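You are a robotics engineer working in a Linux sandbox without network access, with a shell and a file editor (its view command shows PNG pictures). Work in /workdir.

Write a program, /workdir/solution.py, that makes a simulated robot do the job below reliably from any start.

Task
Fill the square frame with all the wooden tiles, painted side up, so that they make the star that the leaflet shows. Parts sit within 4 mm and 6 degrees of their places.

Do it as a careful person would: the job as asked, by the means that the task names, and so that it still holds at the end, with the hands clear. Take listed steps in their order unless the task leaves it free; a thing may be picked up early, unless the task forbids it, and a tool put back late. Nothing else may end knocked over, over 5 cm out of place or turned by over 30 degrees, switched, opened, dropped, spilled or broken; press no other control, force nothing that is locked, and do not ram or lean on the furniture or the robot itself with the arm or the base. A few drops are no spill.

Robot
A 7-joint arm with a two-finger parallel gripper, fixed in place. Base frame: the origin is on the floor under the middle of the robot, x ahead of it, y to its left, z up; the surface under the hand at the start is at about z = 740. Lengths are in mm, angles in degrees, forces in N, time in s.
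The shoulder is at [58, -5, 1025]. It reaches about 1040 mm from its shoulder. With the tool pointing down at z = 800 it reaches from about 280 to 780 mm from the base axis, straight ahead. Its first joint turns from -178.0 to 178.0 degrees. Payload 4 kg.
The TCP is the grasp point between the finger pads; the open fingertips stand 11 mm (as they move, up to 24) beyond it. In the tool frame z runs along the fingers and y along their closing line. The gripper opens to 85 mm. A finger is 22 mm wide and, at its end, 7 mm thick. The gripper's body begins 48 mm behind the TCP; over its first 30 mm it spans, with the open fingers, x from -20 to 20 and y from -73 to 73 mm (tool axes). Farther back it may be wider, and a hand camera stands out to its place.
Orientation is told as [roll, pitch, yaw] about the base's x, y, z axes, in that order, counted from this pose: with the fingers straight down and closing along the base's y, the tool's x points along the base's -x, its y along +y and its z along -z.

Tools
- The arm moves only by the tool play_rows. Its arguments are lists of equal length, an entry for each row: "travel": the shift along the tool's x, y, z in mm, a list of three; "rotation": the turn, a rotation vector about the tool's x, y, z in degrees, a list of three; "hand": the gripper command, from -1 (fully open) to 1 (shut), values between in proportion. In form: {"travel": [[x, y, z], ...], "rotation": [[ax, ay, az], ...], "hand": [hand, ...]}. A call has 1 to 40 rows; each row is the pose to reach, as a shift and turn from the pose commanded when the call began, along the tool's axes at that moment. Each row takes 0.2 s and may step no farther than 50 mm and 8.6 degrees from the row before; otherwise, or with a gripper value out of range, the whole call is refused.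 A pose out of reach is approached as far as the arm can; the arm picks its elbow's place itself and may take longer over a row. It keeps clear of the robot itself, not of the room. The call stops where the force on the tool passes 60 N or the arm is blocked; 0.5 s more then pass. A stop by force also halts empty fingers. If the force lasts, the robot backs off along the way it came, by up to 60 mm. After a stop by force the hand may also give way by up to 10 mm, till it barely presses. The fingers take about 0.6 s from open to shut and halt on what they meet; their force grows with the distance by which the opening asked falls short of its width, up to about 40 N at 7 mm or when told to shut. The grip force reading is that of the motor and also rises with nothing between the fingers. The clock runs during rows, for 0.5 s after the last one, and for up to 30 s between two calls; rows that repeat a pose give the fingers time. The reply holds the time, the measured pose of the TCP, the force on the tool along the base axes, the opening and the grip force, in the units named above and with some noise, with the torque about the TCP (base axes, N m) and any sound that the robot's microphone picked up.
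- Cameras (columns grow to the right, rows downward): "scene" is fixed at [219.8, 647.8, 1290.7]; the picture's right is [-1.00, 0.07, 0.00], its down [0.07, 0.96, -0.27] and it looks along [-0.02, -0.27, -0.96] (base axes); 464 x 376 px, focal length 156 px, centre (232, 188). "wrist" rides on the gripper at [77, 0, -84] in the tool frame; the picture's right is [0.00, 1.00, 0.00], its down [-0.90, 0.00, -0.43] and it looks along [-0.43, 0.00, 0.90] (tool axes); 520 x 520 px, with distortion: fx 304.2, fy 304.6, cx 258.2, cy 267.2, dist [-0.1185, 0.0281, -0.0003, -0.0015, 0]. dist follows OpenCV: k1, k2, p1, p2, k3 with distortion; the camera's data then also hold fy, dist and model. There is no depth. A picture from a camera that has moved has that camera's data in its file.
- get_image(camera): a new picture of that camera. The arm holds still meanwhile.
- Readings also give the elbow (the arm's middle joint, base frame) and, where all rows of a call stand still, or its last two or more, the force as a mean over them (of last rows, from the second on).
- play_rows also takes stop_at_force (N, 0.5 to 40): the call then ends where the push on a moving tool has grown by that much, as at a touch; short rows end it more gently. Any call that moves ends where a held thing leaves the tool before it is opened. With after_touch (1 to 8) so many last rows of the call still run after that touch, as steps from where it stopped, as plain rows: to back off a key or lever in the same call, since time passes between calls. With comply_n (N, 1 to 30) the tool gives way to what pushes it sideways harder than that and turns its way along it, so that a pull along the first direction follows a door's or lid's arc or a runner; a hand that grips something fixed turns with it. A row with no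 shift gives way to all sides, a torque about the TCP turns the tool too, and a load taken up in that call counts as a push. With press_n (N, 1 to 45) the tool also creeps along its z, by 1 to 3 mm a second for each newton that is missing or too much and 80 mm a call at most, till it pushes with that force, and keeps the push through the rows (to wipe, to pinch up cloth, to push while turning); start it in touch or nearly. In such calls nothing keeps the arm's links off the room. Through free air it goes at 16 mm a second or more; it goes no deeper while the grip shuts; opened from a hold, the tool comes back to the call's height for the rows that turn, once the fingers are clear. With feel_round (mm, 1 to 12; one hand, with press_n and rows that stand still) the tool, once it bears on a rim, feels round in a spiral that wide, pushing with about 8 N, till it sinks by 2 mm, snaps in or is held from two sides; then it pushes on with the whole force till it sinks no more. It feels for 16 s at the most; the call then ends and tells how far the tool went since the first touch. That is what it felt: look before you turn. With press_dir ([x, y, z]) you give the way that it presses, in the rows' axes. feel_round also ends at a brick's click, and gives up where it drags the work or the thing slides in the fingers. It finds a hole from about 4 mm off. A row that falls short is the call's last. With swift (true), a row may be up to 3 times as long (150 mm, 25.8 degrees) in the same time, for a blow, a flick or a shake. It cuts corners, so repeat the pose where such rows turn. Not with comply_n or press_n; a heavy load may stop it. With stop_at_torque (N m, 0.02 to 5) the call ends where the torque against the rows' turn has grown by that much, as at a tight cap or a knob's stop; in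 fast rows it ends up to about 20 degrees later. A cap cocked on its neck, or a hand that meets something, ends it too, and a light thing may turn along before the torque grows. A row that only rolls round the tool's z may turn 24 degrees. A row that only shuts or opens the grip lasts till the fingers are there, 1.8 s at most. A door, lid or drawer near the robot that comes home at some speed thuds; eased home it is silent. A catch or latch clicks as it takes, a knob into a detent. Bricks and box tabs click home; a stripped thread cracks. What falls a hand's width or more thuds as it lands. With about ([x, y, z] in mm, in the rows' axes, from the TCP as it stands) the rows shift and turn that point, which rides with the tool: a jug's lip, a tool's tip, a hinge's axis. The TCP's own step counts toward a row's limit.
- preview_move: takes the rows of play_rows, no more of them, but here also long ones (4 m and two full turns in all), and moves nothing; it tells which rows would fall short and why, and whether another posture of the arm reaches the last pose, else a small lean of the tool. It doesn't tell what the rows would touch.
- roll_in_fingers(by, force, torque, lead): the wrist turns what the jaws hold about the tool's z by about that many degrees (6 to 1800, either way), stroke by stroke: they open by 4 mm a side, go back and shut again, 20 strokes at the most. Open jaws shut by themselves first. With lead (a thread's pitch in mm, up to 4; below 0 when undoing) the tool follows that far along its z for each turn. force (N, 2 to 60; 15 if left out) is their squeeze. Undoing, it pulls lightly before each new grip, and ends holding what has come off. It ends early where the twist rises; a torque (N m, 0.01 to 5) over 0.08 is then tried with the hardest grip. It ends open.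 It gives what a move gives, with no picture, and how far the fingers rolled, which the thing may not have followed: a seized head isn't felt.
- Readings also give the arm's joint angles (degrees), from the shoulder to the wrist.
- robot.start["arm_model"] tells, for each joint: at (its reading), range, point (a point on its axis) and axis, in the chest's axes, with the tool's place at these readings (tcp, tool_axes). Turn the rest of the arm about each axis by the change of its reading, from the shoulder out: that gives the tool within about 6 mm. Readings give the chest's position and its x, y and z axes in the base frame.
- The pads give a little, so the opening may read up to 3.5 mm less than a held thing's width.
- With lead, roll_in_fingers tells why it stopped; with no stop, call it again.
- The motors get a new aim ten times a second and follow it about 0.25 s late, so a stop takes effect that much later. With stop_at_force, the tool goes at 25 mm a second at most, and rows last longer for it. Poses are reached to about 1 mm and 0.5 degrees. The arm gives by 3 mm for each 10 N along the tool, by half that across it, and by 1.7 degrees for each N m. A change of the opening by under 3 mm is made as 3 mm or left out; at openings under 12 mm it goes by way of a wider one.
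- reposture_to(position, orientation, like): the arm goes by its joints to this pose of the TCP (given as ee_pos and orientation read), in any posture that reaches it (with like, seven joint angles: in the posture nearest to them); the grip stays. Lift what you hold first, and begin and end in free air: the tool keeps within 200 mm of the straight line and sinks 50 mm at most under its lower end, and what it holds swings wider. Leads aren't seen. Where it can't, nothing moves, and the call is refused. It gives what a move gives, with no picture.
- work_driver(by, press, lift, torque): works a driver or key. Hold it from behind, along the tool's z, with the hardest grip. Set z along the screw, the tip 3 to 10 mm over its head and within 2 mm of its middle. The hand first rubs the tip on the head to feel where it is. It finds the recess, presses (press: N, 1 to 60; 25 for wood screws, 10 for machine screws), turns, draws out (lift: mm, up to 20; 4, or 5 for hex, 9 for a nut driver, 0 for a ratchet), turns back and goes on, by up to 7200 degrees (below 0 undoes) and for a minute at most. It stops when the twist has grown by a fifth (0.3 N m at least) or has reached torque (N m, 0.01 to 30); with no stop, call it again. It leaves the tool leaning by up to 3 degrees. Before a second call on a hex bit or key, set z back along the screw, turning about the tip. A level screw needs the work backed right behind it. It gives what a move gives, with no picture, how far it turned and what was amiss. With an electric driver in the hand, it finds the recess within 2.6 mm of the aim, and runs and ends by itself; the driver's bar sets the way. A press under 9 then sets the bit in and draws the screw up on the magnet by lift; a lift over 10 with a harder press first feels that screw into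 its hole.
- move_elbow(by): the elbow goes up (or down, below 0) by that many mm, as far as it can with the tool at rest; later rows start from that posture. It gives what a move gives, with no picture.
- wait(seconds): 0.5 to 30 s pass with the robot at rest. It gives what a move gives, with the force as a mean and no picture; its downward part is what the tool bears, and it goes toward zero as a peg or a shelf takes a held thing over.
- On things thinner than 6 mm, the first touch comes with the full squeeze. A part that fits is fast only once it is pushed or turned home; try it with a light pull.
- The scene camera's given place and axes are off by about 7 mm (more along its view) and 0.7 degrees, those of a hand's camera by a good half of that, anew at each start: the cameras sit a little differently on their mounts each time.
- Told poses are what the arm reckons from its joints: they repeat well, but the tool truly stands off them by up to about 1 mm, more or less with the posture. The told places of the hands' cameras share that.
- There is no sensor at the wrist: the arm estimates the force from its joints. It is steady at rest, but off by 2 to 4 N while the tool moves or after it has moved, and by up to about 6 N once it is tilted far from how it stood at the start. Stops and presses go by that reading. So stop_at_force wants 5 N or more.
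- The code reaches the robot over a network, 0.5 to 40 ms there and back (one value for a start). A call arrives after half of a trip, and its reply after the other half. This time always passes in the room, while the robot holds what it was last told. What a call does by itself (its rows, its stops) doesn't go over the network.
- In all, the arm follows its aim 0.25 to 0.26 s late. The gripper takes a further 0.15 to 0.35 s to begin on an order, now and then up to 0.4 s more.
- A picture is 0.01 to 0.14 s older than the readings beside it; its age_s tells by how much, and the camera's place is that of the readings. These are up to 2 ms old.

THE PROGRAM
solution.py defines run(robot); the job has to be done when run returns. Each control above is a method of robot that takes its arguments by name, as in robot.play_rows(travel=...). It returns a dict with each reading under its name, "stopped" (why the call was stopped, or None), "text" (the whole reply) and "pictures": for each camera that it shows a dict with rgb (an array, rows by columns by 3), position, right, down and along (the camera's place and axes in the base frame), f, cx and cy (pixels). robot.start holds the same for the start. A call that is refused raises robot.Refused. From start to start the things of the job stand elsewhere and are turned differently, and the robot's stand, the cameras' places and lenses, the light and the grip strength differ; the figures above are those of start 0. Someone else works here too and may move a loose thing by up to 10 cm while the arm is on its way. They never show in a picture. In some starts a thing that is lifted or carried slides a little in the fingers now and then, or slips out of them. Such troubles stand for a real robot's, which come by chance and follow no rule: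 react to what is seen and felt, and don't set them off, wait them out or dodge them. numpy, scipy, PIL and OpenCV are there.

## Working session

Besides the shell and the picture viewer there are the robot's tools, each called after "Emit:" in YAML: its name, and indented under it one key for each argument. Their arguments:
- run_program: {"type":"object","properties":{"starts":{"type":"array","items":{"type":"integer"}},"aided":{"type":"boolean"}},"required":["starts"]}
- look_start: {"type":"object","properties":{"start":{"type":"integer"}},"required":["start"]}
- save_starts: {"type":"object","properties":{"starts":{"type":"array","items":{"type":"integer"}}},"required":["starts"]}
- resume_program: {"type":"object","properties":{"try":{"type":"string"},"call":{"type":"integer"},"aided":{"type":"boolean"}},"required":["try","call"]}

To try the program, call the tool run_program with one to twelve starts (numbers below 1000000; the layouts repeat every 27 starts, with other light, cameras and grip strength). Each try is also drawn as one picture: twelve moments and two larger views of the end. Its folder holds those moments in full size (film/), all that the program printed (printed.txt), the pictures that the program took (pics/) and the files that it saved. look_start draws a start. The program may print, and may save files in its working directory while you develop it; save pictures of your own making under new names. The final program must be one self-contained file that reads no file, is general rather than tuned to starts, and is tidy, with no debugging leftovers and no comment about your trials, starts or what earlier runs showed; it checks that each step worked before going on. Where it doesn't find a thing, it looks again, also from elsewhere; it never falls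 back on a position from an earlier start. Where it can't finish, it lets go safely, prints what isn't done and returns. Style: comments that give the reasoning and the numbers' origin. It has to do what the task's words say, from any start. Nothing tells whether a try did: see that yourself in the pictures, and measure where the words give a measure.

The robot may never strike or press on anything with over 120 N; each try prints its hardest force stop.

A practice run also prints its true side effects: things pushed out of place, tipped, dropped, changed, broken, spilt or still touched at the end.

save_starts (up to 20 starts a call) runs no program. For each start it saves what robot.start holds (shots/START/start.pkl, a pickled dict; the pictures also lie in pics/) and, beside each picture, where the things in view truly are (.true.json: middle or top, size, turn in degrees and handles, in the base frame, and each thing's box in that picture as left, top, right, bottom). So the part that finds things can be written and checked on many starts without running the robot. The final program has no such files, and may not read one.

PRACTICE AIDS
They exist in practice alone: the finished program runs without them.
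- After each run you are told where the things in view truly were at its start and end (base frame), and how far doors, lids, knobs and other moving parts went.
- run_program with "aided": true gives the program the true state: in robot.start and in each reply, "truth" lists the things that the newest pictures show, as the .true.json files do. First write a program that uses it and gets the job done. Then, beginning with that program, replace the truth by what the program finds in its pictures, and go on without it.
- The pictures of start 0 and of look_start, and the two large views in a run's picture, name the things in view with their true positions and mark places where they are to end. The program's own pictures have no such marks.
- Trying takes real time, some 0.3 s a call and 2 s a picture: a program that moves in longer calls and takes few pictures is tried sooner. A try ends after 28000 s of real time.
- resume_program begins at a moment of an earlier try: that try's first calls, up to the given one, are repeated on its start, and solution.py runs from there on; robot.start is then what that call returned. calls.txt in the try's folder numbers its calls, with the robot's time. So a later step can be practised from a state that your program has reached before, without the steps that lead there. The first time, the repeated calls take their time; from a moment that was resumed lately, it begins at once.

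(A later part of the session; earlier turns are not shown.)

```bash
cd /workdir; cat src/70_plan.py
```

```text
# ---------------------------------------------------------------- planning

DEPTH = 6.0       # of the fingertips down a tile's side; its neighbours end 5 to 8 mm under its top
LET_GO = 7.0      # the opening grows by this to release, little enough for the neighbours
WAY_OUT = 25.0    # after this much of the way back, the opened fingers are clear of a tile
STAND_OFF = 55.0  # the last look at a tile is from this far back along the fingers
FLIGHT = TABLE + 95.0   # lowest TCP height on the way: a held tile then clears those on the boards
PAD = np.array([(x, 0.0, -z) for x in range(-10, 11, 2) for z in range(1, 20, 2)])   # 2 mm apart, from the tip


class Grasp:
    """A way to take a tile: hold is the tool's pose in the tile's axes."""

    def __init__(self, tile, hold, width, opening, cost):
        self.tile, self.hold, self.width, self.opening, self.cost = tile, hold, width, opening, cost

    @property
    def pose(self):
        return self.tile.pose @ self.hold

    @property
    def stand_off(self):
        return self.pose @ Pose(p=-STAND_OFF * UP)


def grasps(tile, room, arm, for_laying):
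    """The ways to take a tile that are in reach and touch nothing else. A grip for
    laying is shallow, centred, on the painted side and nearly square to the tile."""
    found, (kind, normal) = [], (tile.kind, tile.pose.R[:, 2])
    upper = normal if normal[2] >= 0 or for_laying else -normal
    for middle, closing, width, demerit in kind.grips:
        y, by_faces = tile.pose.R @ closing, closing[2] > 0.5
        if abs(y[2]) > 0.85 or (for_laying and demerit):
            continue
        straight = unit(y * y[2] - UP) if by_faces else -upper
        if for_laying:
            choices = itertools.product(range(-12, 13, 6), (0.0, -1.8), (0.0,))
        elif by_faces:
            choices = itertools.product(range(-90, 91, 9), (0.0, 3.0, -3.0), (0.0, -6.0, 6.0, -12.0, 12.0))
        else:
            choices = itertools.product(range(-90, 91, 6), (0.0, 3.0), (0.0, -5.0, 5.0))
        poses, costs = [], []
        for pitch, deeper, aside in choices:
            z = turn(y * pitch) @ straight
            lean = angle_between(z, -UP)
            anchor = tile.pose(middle) + (-5.0 * z if by_faces else upper * (kind.height / 2 - DEPTH))
            for sign in (1, -1) * int(lean < 76.0):
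                R = np.array([np.cross(sign * y, z), sign * y, z]).T
                poses.append(Pose(R, anchor + R @ [aside, 0.0, deeper - finger_tip(width)]))
                costs.append(demerit + lean / 80.0 + abs(aside) / 12.0
                             + (abs(pitch) / 12.0 - deeper if for_laying else -deeper / 15.0))
        R, p = stack(poses)
        # After a mishap the choice is shaken up, so as not to repeat it.
        costs = costs + arm.awkward(R, p) + np.random.default_rng(tile.mishaps).uniform(0, min(tile.mishaps, 3), len(p))
        # A grip by the faces needs a fair part of the pads (in square mm) on the tile.
        pads = (PAD + UP * finger_tip(width)) @ R.transpose(0, 2, 1) + p[:, None]
        area = 4.0 * (tile.distance(pads) < 0).sum(axis=1) if by_faces else np.full(len(p), np.inf)
        costs += np.maximum(130.0 - area, 0.0) / 50.0
        left = np.flatnonzero((arm.spare_reach(R, p) > 0) & (area > 60.0))
        left = left[room.clearance(R[left], p[left], width, ignore=tile) > 0.3]
        # Open wide where there is room, to allow for errors; else only just enough.
        for extra, demerit in ((17.0, 0.0), (11.0, 0.4), (6.0, 1.2)):
            opening = min(width + extra, 85.0)
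            spare = room.clearance(R[left], p[left], opening, ignore=tile)
            for i, gap in zip(left[spare > 1.0], spare[spare > 1.0]):
                found.append(Grasp(tile, tile.pose.inverse() @ poses[i], width, opening,
                                   costs[i] + demerit + max(4.0 - gap, 0.0) / 4.0))
            left = left[spare <= 1.0]
    return found


def route(room, arm, start, joints, goal, width, held=None):
    """Legs of a clear way, up, across and down, and the joints at its end; None if none is found."""
    need = min(room.clearance(*stack([start, goal]), width, held).min(), 8.0) - 0.5
    for rise, inward in ((0, 0), (35, 0), (35, 70), (100, 0), (100, 140), (200, 140)):
        stops = []
        for pose in (start, goal):
            stop = pose.at_height(max(start.p[2], goal.p[2], FLIGHT) + rise)
            toward_robot = -along(arm.azimuth(stop.p))
            stop = stop.shifted(toward_robot * inward)
            for _ in range(3):
                stop = stop.shifted(toward_robot * max(-arm.spare_reach(stop.R, stop.p), 0.0))
            stops.append(stop)
        stops = [b for a, b in zip([start] + stops, stops + [goal]) if np.abs(a.step_to(b)).max() > 1e-6] or [goal]
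        legs, end = arm.legs(start, joints, stops)
        if legs is None:
            continue
        poses = [pose for a, b, laps in legs for pose in arm.line(a, b, laps, 10.0, 5.0)]
        if room.clearance(*stack(poses), width, held).min() >= need:
            return legs, end
    return None, joints


def approach(room, arm, grasp):
    """The joints at the grasp if the hand can get there from where it is, else None."""
    way_in = arm.line(grasp.stand_off, grasp.pose, 0, 8.0)
    if room.clearance(*stack(way_in), grasp.opening).min() < 0.5:
        return None
    legs, joints = route(room, arm, arm.aim, arm.joints, grasp.stand_off, arm.opening)
    return joints if legs and arm.legs(grasp.stand_off, joints, [grasp.pose])[0] else None


def hover_height(room):
    """How high over the frame's floor a tile waits for the last look before it goes in."""
    return max([RIM] + [tile.corners[:, 2].max() - room.frame.pose.p[2] for tile in room.framed]) + 10.0


def plan_laying(tile, places, room, arm):
    """A grasp and a place (the tile's pose in the frame's axes) such that the tile
    can go straight in. None if it has to be set down and gripped anew first."""
    options = [(grasp, place @ Pose(spin(angle))) for grasp in grasps(tile, room, arm, True)
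               for place in places for angle in range(0, 360, tile.kind.period)]
    if not options:
        return None
    R, p = stack([room.frame.pose @ place @ grasp.hold for grasp, place in options])
    rise, widths = hover_height(room), np.array([grasp.width for grasp, _ in options])
    # The fingers may stop on a neighbour with the tile 3 mm over the floor; it is well down its slot by then.
    spare = np.minimum.reduce([room.clearance(R, p + 3.0 * UP, widths[0] + more, ignore=tile) for more in (0.0, LET_GO)])
    free = room.clearance(R, p + rise * UP, widths[0], ignore=tile, enough=25.0)
    twist = [np.linalg.norm(turn_vector(grasp.pose.R.T @ axes)) for (grasp, _), axes in zip(options, R)]
    cost = np.array([grasp.cost for grasp, _ in options]) + arm.awkward(R, p) + np.array(twist) / 500.0 - free / 25.0
    cost[(spare < 0.5) | (arm.spare_reach(R, p + rise * UP) < 0)] = np.inf
    joints = {}
    for i in [i for i in np.argsort(cost) if cost[i] < np.inf][:25]:
        grasp, place = options[i]
        if grasp not in joints:
            joints[grasp] = approach(room, arm, grasp)
        if joints[grasp] is not None and arm.legs(grasp.stand_off, joints[grasp], [Pose(R[i], p[i]).raised(rise)])[0]:
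            return grasp, place
    return None


class Release:
    """The best slant at which to let go of a held tile over a flat top. A tile comes to rest
    on the face that the plumb line from its middle passes through, so a hand that leans
    far enough tips it from its side, or from its back, to lie painted side up.
    down is the plumb line in the tool's axes; height is that of the TCP over the top."""

    SLANTS = np.array([turn(along(angle) * lean) @ UP for angle in range(0, 360, 15) for lean in np.arange(3.0, 79.0, 2.5)])
    TO_GO = np.array([12.0, 0.0, 6.0])   # the work left if it lands on its back, its underside, a side

    def __init__(self, kind, hold, width):
        shape, corners = kind.shape, hold.local(kind.shape.blunt)
        downs = np.vstack([-hold.R[2], UP, self.SLANTS])
        plumb = downs @ hold.R.T
        # How far inside each face's outline the plumb line passes, in degrees.
        inside = np.full((len(downs), len(shape.faces)), np.inf)
        for a, b, face, _ in shape.edges:
            inside[:, face] = np.minimum(inside[:, face], plumb @ unit(np.cross(shape.blunt[a], shape.blunt[b])))
        face, sure = inside.argmax(axis=1), np.degrees(np.arcsin(inside.max(axis=1)))
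        fall = np.degrees(np.arccos(np.clip((plumb * shape.normals[face]).sum(axis=1), -1, 1)))
        tile_low = (downs @ corners.T).max(axis=1)
        drop = np.maximum(self.hand_low(round(width), downs) - tile_low, 0.0)
        cost = self.TO_GO[np.minimum(face, 2)] + fall / 40.0 + drop / 5.0 + np.maximum(18.0 - sure, 0.0) / 4.0 + (1.0 - downs[:, 2]) / 2.0
        cost[(drop > 6.0) | (downs[:, 2] < 0.2)] = 99.0
        # A tile that lies on a finger topples over its tip unless it stands steady on it and
        # the top. If it reaches far up between the fingers, they may drag it along.
        on_finger = np.flatnonzero((np.abs(downs[:, 1]) > 0.4) & (cost < 99.0))
        steady = self.steadiness(shape, hold, width, downs[on_finger]) - drop[on_finger]
        between = finger_tip(width) - corners[:, 2].min()
        cost[on_finger] += np.maximum(5.0 - steady, 0.0) / 2.0 + 8.0 * (steady < 1.0) + max(between - 15.0, 0.0) / 8.0
        best = cost.argmin()
        self.cost, self.down, self.fall = cost[best], downs[best], fall[best]
        self.height = tile_low[best] + drop[best]
        self.kind, self.hold, self.width = kind, hold, width

    @staticmethod
    def hand_low(width, downs):
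        """How far the hand, shut on the tile or opened, reaches down from the TCP at each slant."""
        return np.max([(downs @ part.corners.T).max(axis=1) + margin + 1.0 for opening in (width, width + LET_GO)
                       for part, margin in zip(hand_parts(round(opening)), HAND_MARGINS)], axis=0)

    @staticmethod
    def steadiness(shape, hold, width, downs):
        """How far (mm) the plumb line passes inside what bears the tile at each slant:
        the lower fingertip, the tile's lowest corner, and the next if that is as good as level with it."""
        corners = hold.local(shape.blunt[:len(shape.corners)])
        depths = downs @ corners.T
        lowest = np.argsort(-depths, axis=1)[:, :2]
        level = np.ptp(np.take_along_axis(depths, lowest, 1), axis=1, keepdims=True) < 1.5
        tips = np.array([[-9.0, 0.0, finger_tip(width)], [9.0, 0.0, finger_tip(width)]])
        tips = tips + np.sign(downs[:, None, 1:2]) * [0.0, width / 2, 0.0]
        feet = np.hstack([tips, corners[np.where(level, lowest, lowest[:, :1])]]) - hold.local(np.zeros(3))
        a, b = np.array(list(itertools.permutations(range(4), 2))).T
        ways = unit(np.cross(feet[:, a] - feet[:, b] + 1e-6, downs[:, None]))
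        return (ways @ feet.transpose(0, 2, 1)).max(axis=2).min(axis=1)


def way_out(R):
    """The way in which the opened fingers first leave a tile, at one pose or many: back along
    themselves, but level where one of them lies under the tile and would lift it."""
    return np.where(np.abs(R[..., 2, 1:2]) > 0.4, unit(-R[..., 2] * [1, 1, 1e-3]), -R[..., 2])


def plan_setting(release, room, arm, start, joints, ignore=None):
    """The tool's pose for setting a tile down on a free spot in easy reach, or None."""
    cells = Plan(room.frame.pose.p, 560.0, 16.0, TABLE).points.reshape(-1, 3)
    reach = np.linalg.norm((cells - arm.shoulder)[:, :2], axis=1)
    cells = cells[(reach > 400.0) & (reach < arm.REACH - 45.0)]
    radius = release.kind.shape.radius + release.fall / 4.0
    spots = []
    for base in [room.table] + room.boards:
        top = base.corners[0, 2]
        # It has to lie well within its base, most of all the table, and clear of what stands on that.
        spare = -base.shape.outline_distance(base.pose.local(cells)) - (radius + 25.0 if base is room.table else radius - 15.0)
        for body in room.bodies:
            if body is not ignore and body.corners[:, 2].max() > top + 2.0:
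                spare = np.minimum(spare, -radius + Prism(hull(body.corners), 1.0).outline_distance(cells))
        spots += [(np.linalg.norm(cell - room.frame.pose.p) / 300.0 - min(gap, 25.0) / 12.0, np.r_[cell[:2], top])
                  for cell, gap in zip(cells, spare) if gap > 3.0]
    spots = sorted(spots, key=lambda spot: spot[0])[:150:2]
    slant, held = shortest_turn(release.down, -UP), Tile(release.kind, release.hold.inverse())
    poses, cost = [], []
    for (merit, spot), angle in itertools.product(spots, range(0, 360, 20)):
        R = spin(angle) @ slant
        poses.append(Pose(R, np.r_[(spot - R @ held.pose.p)[:2], spot[2] + release.height]))
        cost.append(merit + np.linalg.norm(turn_vector(start.R.T @ R)) / 400.0)
    if not poses:
        return None
    R, p = stack(poses)
    opened = release.width + LET_GO
    out = p + WAY_OUT * way_out(R)
    spare = np.minimum.reduce([room.clearance(R, stop + 7.0 * UP, opened, ignore=ignore)
                               for stop in (p, out, out - 20.0 * R[..., 2] - 4.0 * UP)])
    cost = np.array(cost) + arm.awkward(R, p) - spare / 4.0
    cost[(spare < 7.0) | (arm.spare_reach(R, p) < 10.0)] = np.inf
    for i in [i for i in np.argsort(cost) if cost[i] < np.inf][:120]:
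        away = Pose(R[i], out[i] - 20.0 * R[i][:, 2])
        legs, end = arm.legs(start, joints, [poses[i].raised(30.0), poses[i], away])
        # The arm has to get out again, too, which it doesn't once the wrist is wound far round.
        if (legs and arm.excess(end) < -4.0 and abs(end[4]) < 125.0
                and arm.legs(away, end, [away.raised(60.0), arm.view_pose(p[i], 90.0, -165.0)])[0]):
            return poses[i]
    return None


def plan_fetching(tile, room, arm):
    """The grasp that brings a tile nearest to lying painted side up on a free spot; or None."""
    options = grasps(tile, room, arm, False)
    costs = [grasp.cost + Release(tile.kind, grasp.hold, grasp.width).cost for grasp in options]
    # The best ones are much alike, so some from further down the list are tried as well.
    order = np.argsort(costs)
    for i in np.r_[order[:25], order[25::len(order) // 25 + 1]]:
        grasp = options[i]
        joints = approach(room, arm, grasp)
        release = Release(tile.kind, grasp.hold, grasp.width)
        if joints is not None and plan_setting(release, room, arm, grasp.stand_off, joints, tile):
            note("fetch: cost %.1f, of it release %.1f, fall %.0f" % (costs[i], release.cost, release.fall), grasp.width, grasp.pose.R[:, 2].round(2), release.down.round(2))
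            return grasp
    return None


def plan_entry(kind, goal, room):
    """Poses that take a tile down into its slot, and its least room on the way. Just
    over each level of neighbours it moves to where it clears them best, if need be right
    up against the taller ones that it is already between. Just over the floor it moves home."""
    floor, span = room.frame.pose.p[2], np.arange(-4.2, 4.3, 0.3)
    steps = np.array(list(itertools.product(span, span, np.arange(-2.0, 2.1, 0.5))))
    R = Rotation.from_euler("z", steps[:, 2], degrees=True).as_matrix() @ goal.R
    p = goal.p + steps * [1, 1, 0]
    astray = np.hypot(steps[:, 0], steps[:, 1]) + np.radians(np.abs(steps[:, 2])) * kind.shape.radius
    levels = {}
    for body in room.near(goal.p, kind.shape.radius + 8.0):
        top = round((body.corners[:, 2].max() - floor) / 2.0) * 2.0
        if top > 2.0 and body.gaps(kind.shape, *stack([goal]))[0] < 8.0:
            levels[top] = np.minimum(levels.get(top, np.inf), body.gaps(kind.shape, R, p))
    way, passed, least = [], np.full(len(p), np.inf), np.inf
    for top in sorted(levels, reverse=True):
        best = np.argmax(np.minimum(levels[top], 1.6) + 3.0 * np.minimum(passed - 0.3, 0.0) - 0.1 * astray)
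        way.append((Pose(R[best], p[best]), top + 2.5))
        passed, least = np.minimum(passed, levels[top]), min(least, levels[top][best])
    best = np.argmax(3.0 * np.minimum(passed - 0.3, 0.0) - astray)
    return way + [(Pose(R[best], p[best]), 0.0)], least
```

```bash
cd /workdir; cat src/80_job.py
```

```text
# ----------------------------------------------------------------- the job

class Job:
    def __init__(self, robot):
        self.robot, self.arm, self.camera = robot, Arm(robot), Camera()
        self.room = None
        self.grasp = None    # while a tile is held
        self.source = None   # the tool's pose where that tile was taken
        self.subject = None  # the tile that is being worked on
        self.fruitless = 0   # steps since a tile was last laid
        self.focus = None    # where to look first if something goes wrong

    # ---- moving and looking

    @property
    def held(self):
        """The held tile in the tool's axes."""
        return self.grasp and Tile(self.grasp.tile.kind, self.grasp.hold.inverse())

    def go(self, goal):
        arm = self.arm
        if self.room:
            legs, _ = route(self.room, arm, arm.aim, arm.joints, goal, arm.width, self.held)
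        else:
            legs, _ = arm.legs(arm.aim, arm.joints, [goal])
        if not legs:
            raise Trouble("no clear way to %s" % goal.p.round())
        arm.travel(legs)

    def picture(self):
        view = View(self.robot.get_image(camera="wrist")["pictures"]["wrist"], self.camera, self.arm.pose, round(self.arm.width))
        if self.grasp:
            view.held = [Tile(self.held.kind, self.arm.pose @ self.held.pose)]
        return view

    def pictures(self, poses):
        """A picture from each of the poses that the arm can get to."""
        views = []
        for pose in poses:
            if not self.room or self.room.clearance(*stack([pose]), 85.0)[0] > 8.0:
                try:
                    self.go(pose)
                    views.append(self.picture())
                except Trouble as trouble:
                    note("skipped a view:", trouble)
        return views

    def circle(self, point, height, sides, back=0.0):
        """Poses that look at a point from these sides, beginning with the nearer end."""
        if abs(self.arm.joints[6] - 170.0 - sides[0] * 0.85) > abs(self.arm.joints[6] - 170.0 - sides[-1] * 0.85):
            sides = sides[::-1]
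        return [self.arm.view_pose(point, height, side, back) for side in sides]

    def find_the_frame(self):
        """Find the frame and calibrate the wrist camera on it. The scene camera tells where
        to look first; failing that, the hand sweeps the table in front of the robot."""
        arm = self.arm
        scene = View(self.robot.get_image(camera="scene")["pictures"]["scene"], Camera())
        middle = scene.on_level([scene.centre], TABLE)[0]
        guess = find_frame(scene, middle)
        sweep = [np.r_[arm.shoulder[:2], TABLE] + along(arm.azimuth(middle) + turned) * 520.0 for turned in (0, -30, -60, 25)]
        for point in [guess.pose.p] * bool(guess) + sweep:
            for view in self.pictures([arm.view_pose(point, 260.0, -30.0)]):
                frame = find_frame(view, point)
                if not frame:
                    continue
                views = self.pictures([arm.view_pose(frame.pose.p, height, side)
                                       for height, side in ((150, -30), (120, -115), (150, -205), (120, -295))])
                frame = views and find_frame(views[0], frame.pose.p)
                if frame and len(views) > 2 and calibrate(frame, views) > 0.7:
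                    learn_table(frame, views)
                    note("camera", self.camera.fix.p.round(2), "frame", frame.pose.p.round(1), round(frame.pose.yaw, 1))
                    return frame, views
                self.camera.fix = Pose()
        raise Trouble("the frame was not found")

    def survey(self, frame, views=(), wider=False):
        """Look over the table to both sides of the frame and take stock."""
        arm = self.arm
        azimuth = arm.azimuth(frame.pose.p)
        ahead = azimuth + wrap(frame.pose.yaw - azimuth, 90.0)
        if wider:
            stations = ((-420, 90, -280), (-200, 120, -150), (-300, -110, -40), (0, -110, -60), (300, -110, -40), (200, 120, -170), (400, 90, -260))
        else:
            stations = ((200, -40, -295), (370, -30, -265), (330, 0, -170), (370, -20, -70), (170, -30, -35),
                        (-170, -30, -35), (-370, -20, -60), (-330, 0, -170), (-370, -40, -260), (-190, -40, -290))
        views = list(views) + self.pictures([arm.view_pose(frame.pose.p + along(ahead + 90.0) * left + along(ahead) * far, 250.0 + 40.0 * wider, side)
                                             for left, far, side in stations])
        if self.room is None:
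            self.room = Room(frame)
            self.room.table = find_table(frame, views)
            # A wall may stand at any edge of the table, except toward the robot.
            ring = [arm.shoulder + along(angle) * 380.0 for angle in range(0, 360, 30)]
            self.room.bounds = Body(Prism(hull(np.vstack([self.room.table.corners, ring])), 4000.0), Pose())
        room = self.room
        if not wider or len(room.boards) < 2:
            room.boards = max(find_boards(frame, room.table, views), room.boards, key=len)
        if not wider or not room.leaflet:
            room.leaflet = find_leaflet(frame, views) or room.leaflet
        for kind, place in update_tiles(views, room):
            if self.missing(kind) > 0 and all(tile.distance(place) > 12.0 for tile in room.tiles):
                self.look_closely(place)
        # A fifth tile of a kind is one that has left its old place unseen.
        for kind in KINDS:
            for tile in [tile for tile in room.tiles if tile.kind is kind and self.missing(kind) < 0]:
                self.look_closely(tile.pose.p)

    def missing(self, kind):
        return 4 - sum(tile.kind is kind for tile in self.room.tiles)

    def look_closely(self, point, height=100.0):
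        """Look at a place from three sides and bring the tiles there up to date."""
        room, point = self.room, np.r_[point[:2], TABLE + 25.0]
        self.arm.set_opening(85.0)
        views = self.pictures(self.circle(point, height, (-50, -165, -280), 35.0))
        if len(seeing(views, point, room)) < 3:
            views += self.pictures(self.circle(point, height + 50.0, (-105, -225)))
        if np.linalg.norm(point - room.frame.pose.p) < 130.0 and views and not follow_frame(views, room):
            self.refind_frame()
        reach = 110.0 * (height < 150.0)
        unexplained = update_tiles(views, room, room.tiles_within(point, reach))
        for tile in room.tiles_within(point, reach / 2):
            tile.examined = True
        return unexplained

    def refind_frame(self):
        """The frame has been moved: find it again, and keep what lies in it with it."""
        room = self.room
        for side in (-60.0, -180.0, -290.0):
            for view in self.pictures([self.arm.view_pose(room.frame.pose.p, 280.0, side)]):
                found = find_frame(view, room.frame.pose.p)
                if found and fit([found], [view], FLAT, room.tiles) > 0.6:
                    yaw = room.frame.pose.yaw + wrap(found.pose.yaw - room.frame.pose.yaw, 90.0)
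                    motion = Pose(spin(yaw), found.pose.p) @ room.frame.pose.inverse()
                    for thing in room.framed + [room.frame]:
                        thing.pose = motion @ thing.pose
                    return
        raise Trouble("the frame was not found again")

    def take_stock(self, point):
        """After something unforeseen at this point: look there, then ever wider till all tiles are known."""
        unexplained = self.look_closely(point)
        if any(self.missing(kind) for kind in KINDS):
            unexplained = self.look_closely(point, 210.0)
        for kind, place in unexplained:
            if self.missing(kind) > 0:
                self.look_closely(place)
        for wider in (False, True):
            if any(self.missing(kind) for kind in KINDS):
                self.survey(self.room.frame, wider=wider)

    # ---- handling tiles

    def take(self, grasp):
        """Pick a tile up, after a last look at it and its surroundings."""
        arm, room, tile = self.arm, self.room, grasp.tile
        self.focus, self.subject = tile.pose.p, tile
        self.go(grasp.stand_off)
        view = self.picture()
        view.colours = colour_maps(view, room)
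        note("take", tile.kind.name, tile.pose.p.round(1), "tilt %.0f cost %.1f" % (tile.tilt, grasp.cost), grasp.pose.R[:, 2].round(2), grasp.opening)
        if not follow_tile(tile, view, room):
            raise Trouble("the %s is not where it was" % tile.kind.name)
        # After a mishap the surroundings have been looked at closely, which outweighs one view.
        if not tile.mishaps and strays(view, room, tile.pose.p, 75.0):
            raise Trouble("something new lies by the %s" % tile.kind.name)
        arm.set_opening(grasp.opening)
        if not arm.creep(grasp.pose @ Pose(p=-30.0 * UP), grasp.pose):
            raise Trouble("the fingers met something on the way to the %s" % tile.kind.name)
        self.source = arm.aim
        # The fingers centre the tile between them, wherever along them it lies.
        grasp.hold = grasp.hold @ Pose(p=grasp.pose.local(arm.pose.p) * [1, 0, 1])
        arm.set_opening(0.0)
        note("width", arm.width, grasp.width, arm.reply["grasp_force"])
        if abs(arm.width - grasp.width + 0.5) > 3.5:
            arm.set_opening(grasp.opening)
            raise Trouble("the fingers did not close on the %s as they should" % tile.kind.name)
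        room.tiles.remove(tile)
        self.grasp = grasp
        lifted = arm.aim.raised(20.0)
        if not arm.creep(lifted, force=15.0) or not arm.play(arm.line(lifted, lifted.raised(20.0), 0, 10.0)):
            raise Trouble("the %s did not come up" % tile.kind.name)

    def holding(self):
        """Is a tile in the hand? The fingers are told to shut, so they do once it has slipped out."""
        if self.grasp and self.arm.width < self.grasp.width - 12.0:
            self.grasp, self.focus = None, self.arm.pose.p
        return bool(self.grasp)

    def check_hold(self):
        """A picture in which the held tile has been measured; raises Trouble if it is gone."""
        if not self.holding():
            raise Trouble("the tile has slipped out")
        view = self.picture()
        made_out = follow_held(view.held[0], view, self.room)
        if made_out:
            self.grasp.hold = view.held[0].pose.inverse() @ view.tool
        return view, made_out

    def let_go(self, back):
        """Open a little and draw the fingers back, slowly while they are beside the tile."""
        arm, tile = self.arm, self.grasp.tile
        tile.pose, tile.examined, tile.crowds = arm.pose @ self.held.pose, False, False
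        self.room.tiles.append(tile)
        self.grasp, self.focus = None, tile.pose.p
        arm.set_opening(min(arm.width + LET_GO, 85.0))
        out = arm.aim.shifted(WAY_OUT * way_out(arm.aim.R))
        arm.play(arm.line(arm.aim, out, 0, 5.0) + arm.line(out, out @ Pose(p=(WAY_OUT - back) * UP), 0, 20.0))
        return tile

    def set_down(self):
        """Put the held tile on a free spot, as near to painted side up as the hold allows."""
        arm, room, grasp = self.arm, self.room, self.grasp
        self.check_hold()
        release = Release(grasp.tile.kind, grasp.hold, grasp.width)
        pose = plan_setting(release, room, arm, arm.aim, arm.joints)
        if pose is None:
            raise Trouble("no free spot for the %s" % grasp.tile.kind.name)
        note("set down", pose.p.round(), "fall %.0f cost %.1f" % (release.fall, release.cost), release.down.round(2))
        self.go(pose.raised(30.0))
        arm.creep(pose.raised(10.0))
        # The tile has to stand on its edge before the fingers open; 1 mm too far presses with about 5 N.
        touched = not arm.creep(pose.raised(-1.0), step=2.0, force=14.0)
        note("  touched", touched, (arm.pose.p - pose.p).round(1))
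        self.take_stock(self.let_go(45.0).pose.p)

    def lay(self, place):
        """Lower the held tile into its place, steering by one picture that shows both."""
        arm, room, grasp = self.arm, self.room, self.grasp
        kind = grasp.tile.kind
        for attempt in range(4):
            self.go((room.frame.pose @ place @ grasp.hold).raised(hover_height(room) + 3.0 * attempt))
            view, made_out = self.check_hold()
            self.focus = room.frame.pose.p
            if not made_out:
                raise Trouble("the held %s was not made out" % kind.name)
            if not follow_frame([view], room):
                self.refind_frame()
                continue
            if not grasp.tile.mishaps and strays(view, room, room.frame.pose(place.p), 70.0):
                raise Trouble("something new lies in the frame")
            goal = room.frame.pose @ place
            way, least = plan_entry(kind, goal, room)
            if least < -1.2:
                # That is more than the bevel pushes aside. If it is so a second time, after
                # a closer look, the neighbour that crowds in most has to be laid anew.
                if grasp.tile.mishaps and room.framed:
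                    min(room.framed, key=lambda other: other.gaps(kind.shape, *stack([goal]))[0]).crowds = True
                raise Trouble("the slot for the %s is too narrow" % kind.name)
            # It goes down till it nearly lies on the floor, or the fingers nearly on its neighbours.
            home, lifts = way[-1][0] @ grasp.hold, np.arange(0.4, 12.0, 0.4)
            clear = np.minimum(*[room.clearance(*stack([home.raised(z) for z in lifts]), grasp.width + more) for more in (0.0, LET_GO)])
            lift = lifts[np.argmax(clear > 0.6)]
            if lift > 5.5 or clear.max() <= 0.6:
                raise Trouble("the %s sits too deep in the fingers" % kind.name)
            stops = []
            for (pose, height), (before, _) in zip(way, way[:1] + way):
                stops += [(each @ grasp.hold).raised(max(height, lift + 2.0)) for each in (before, pose)]
            stops.append(home.raised(lift))
            arm.creep(stops[0].at_height(arm.aim.p[2]), stops[0], step=3.0)
            error = stops[0].step_to(arm.pose)
            entered = arm.creep(*stops[1:], step=1.6, force=9.0)
            high = (arm.pose @ self.held.pose).p[2] - way[-1][0].p[2]
            note("lay", kind.name, "least %.1f lift %.1f" % (least, lift), "err", error.round(2), stops[-1].step_to(arm.pose).round(2), entered, "high %.1f" % high, arm.force)
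            if entered and high < lift + 3.0:
                break
            arm.creep(arm.aim.at_height(stops[0].p[2] + 5.0), force=20.0)
        else:
            raise Trouble("the %s does not go in" % kind.name)
        tile = self.let_go(65.0)
        tile.pose, self.fruitless = way[-1][0], 0
        self.check_laid(tile)

    def check_laid(self, tile):
        """Measure the tile just laid and those that it may have pushed."""
        room = self.room
        self.arm.set_opening(85.0)
        view = self.picture()
        view.colours = colour_maps(view, room)
        if not follow_frame([view], room):
            raise Trouble("the frame is not where it was")
        if not follow_tile(tile, view, room):
            raise Trouble("the %s does not lie as it should" % tile.kind.name)
        # Neighbours are partly hidden, so it takes a clear fit to show that one has moved.
        for other in room.framed:
            if other is not tile and np.linalg.norm(other.pose.p - tile.pose.p) < 75.0 and seeing([view], other.pose.p, room):
                other.examined &= not follow_tile(other, view, room, 0.75)

    # ---- the order of the work

    def progress(self):
        """The places still open, as (kind, pose in the frame's axes), and the tiles not in a place."""
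        room, places, loose = self.room, [], list(self.room.tiles)
        for kind, pose, outward in star():
            for tile in loose:
                local = room.frame.pose.inverse() @ tile.pose
                # The task allows 4 mm and 6 degrees; the rest is kept for errors of measuring.
                if (tile.kind is kind and tile.flat and not tile.crowds and np.linalg.norm(local.p - pose.p) < 3.5
                        and abs(wrap(local.yaw - pose.yaw, kind.period)) < 4.0):
                    loose.remove(tile)
                    break
            else:
                places.append((kind, pose.shifted(outward)))
        return places, loose

    def step(self, places, loose):
        """Lay one tile of the leaflet's present step, or bring one nearer to being laid."""
        arm, room = self.arm, self.room
        kind = places[0][0]
        # A tile that lies astray in the frame is in the way of all others, so it goes first.
        tiles = [tile for tile in loose if tile in room.framed] or [tile for tile in loose if tile.kind is kind]
        if not tiles:
            raise Trouble("a %s is missing" % kind.name)
        # Turning a tile from its back takes four steps at most; more count as mishaps.
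        self.fruitless += 1
        for tile in tiles:
            tile.mishaps = max(tile.mishaps, self.fruitless - 5)
        tiles.sort(key=lambda tile: (tile.mishaps, not tile.flat, np.linalg.norm(tile.pose.p - room.frame.pose.p)))
        for tile in tiles:
            if not tile.examined and (not tile.flat or tile in room.framed):
                self.look_closely(tile.pose.p)
                tile.examined = True
                return
            plan = tile.kind is kind and plan_laying(tile, [pose for each, pose in places if each is kind], room, arm)
            if plan:
                self.take(plan[0])
                return self.lay(plan[1])
        # If none of them can be gripped at all, what stands next to them is cleared away, the tallest first.
        beside = [other for other in room.tiles if other not in tiles and min(other.distance(tile.pose.p) for tile in tiles) < 45.0]
        for tile in tiles + sorted(beside, key=lambda other: -other.corners[:, 2].max()):
            grasp = plan_fetching(tile, room, arm)
            if grasp:
                self.take(grasp)
                return self.set_down()
        self.focus = tiles[0].pose.p
        raise Trouble("no %s can be taken" % tiles[0].kind.name)

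    def empty_hand(self):
        """Put down what the hand still holds: on a free spot, or else where it came from."""
        arm = self.arm
        if self.holding():
            try:
                arm.creep(arm.aim.raised(max(FLIGHT - arm.aim.p[2], 1.0)), force=20.0)
                self.set_down()
            except Trouble as trouble:
                note("trouble:", trouble)
        if self.holding():
            self.go(self.source.raised(40.0))
            arm.creep(self.source, step=3.0, force=6.0)
            self.take_stock(self.let_go(45.0).pose.p)

    def recover(self):
        """After trouble: empty the hand, lift it off the work and look at what has happened."""
        arm = self.arm
        if self.subject:
            self.subject.mishaps += 1
        self.subject = None
        self.holding()
        point = self.focus
        self.empty_hand()
        if arm.aim.p[2] < FLIGHT:
            arm.creep(arm.aim @ Pose(p=-40.0 * UP), force=20.0)
        if not route(self.room, arm, arm.aim, arm.joints, arm.rest_pose, arm.width)[0]:
            arm.unwind()
        self.take_stock(point)

    def work(self):
        frame, views = self.find_the_frame()
        self.focus = frame.pose.p
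        self.survey(frame, views)
        if any(self.missing(kind) for kind in KINDS):
            self.survey(frame, wider=True)
        troubles, upset = 0, False
        # 16 tiles take some 25 steps; the rest is for mishaps.
        for _ in range(100):
            try:
                if upset:
                    self.recover()
                upset, self.subject = False, None
                places, loose = self.progress()
                if places:
                    self.step(places, loose)
                    continue
                self.look_closely(self.room.frame.pose.p, 130.0)
                if not self.progress()[0]:
                    return
            except Trouble as trouble:
                note("TROUBLE:", trouble)
                troubles, upset = troubles + 1, True
                if troubles > 20:
                    raise

    def withdraw(self):
        """End with an empty hand, well over the work."""
        arm = self.arm
        try:
            self.empty_hand()
        except Trouble as trouble:
            note("trouble:", trouble)
        if self.holding():
            # With no way to a good place, the tile is let down on what lies under it.
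            arm.creep(arm.aim.at_height(TABLE + 15.0), step=3.0, force=6.0)
            self.let_go(45.0)
        arm.creep(arm.aim.at_height(max(arm.aim.p[2], TABLE + 150.0)), step=20.0, force=20.0)


def run(robot):
    job = Job(robot)
    for part in (job.work, job.withdraw):
        try:
            part()
        except Trouble as trouble:
            print("Stopped:", trouble)
    places = job.progress()[0] if job.room else list(star())
    print("Not laid: " + ", ".join(place[0].name for place in places) if places else "The star is complete.")
```

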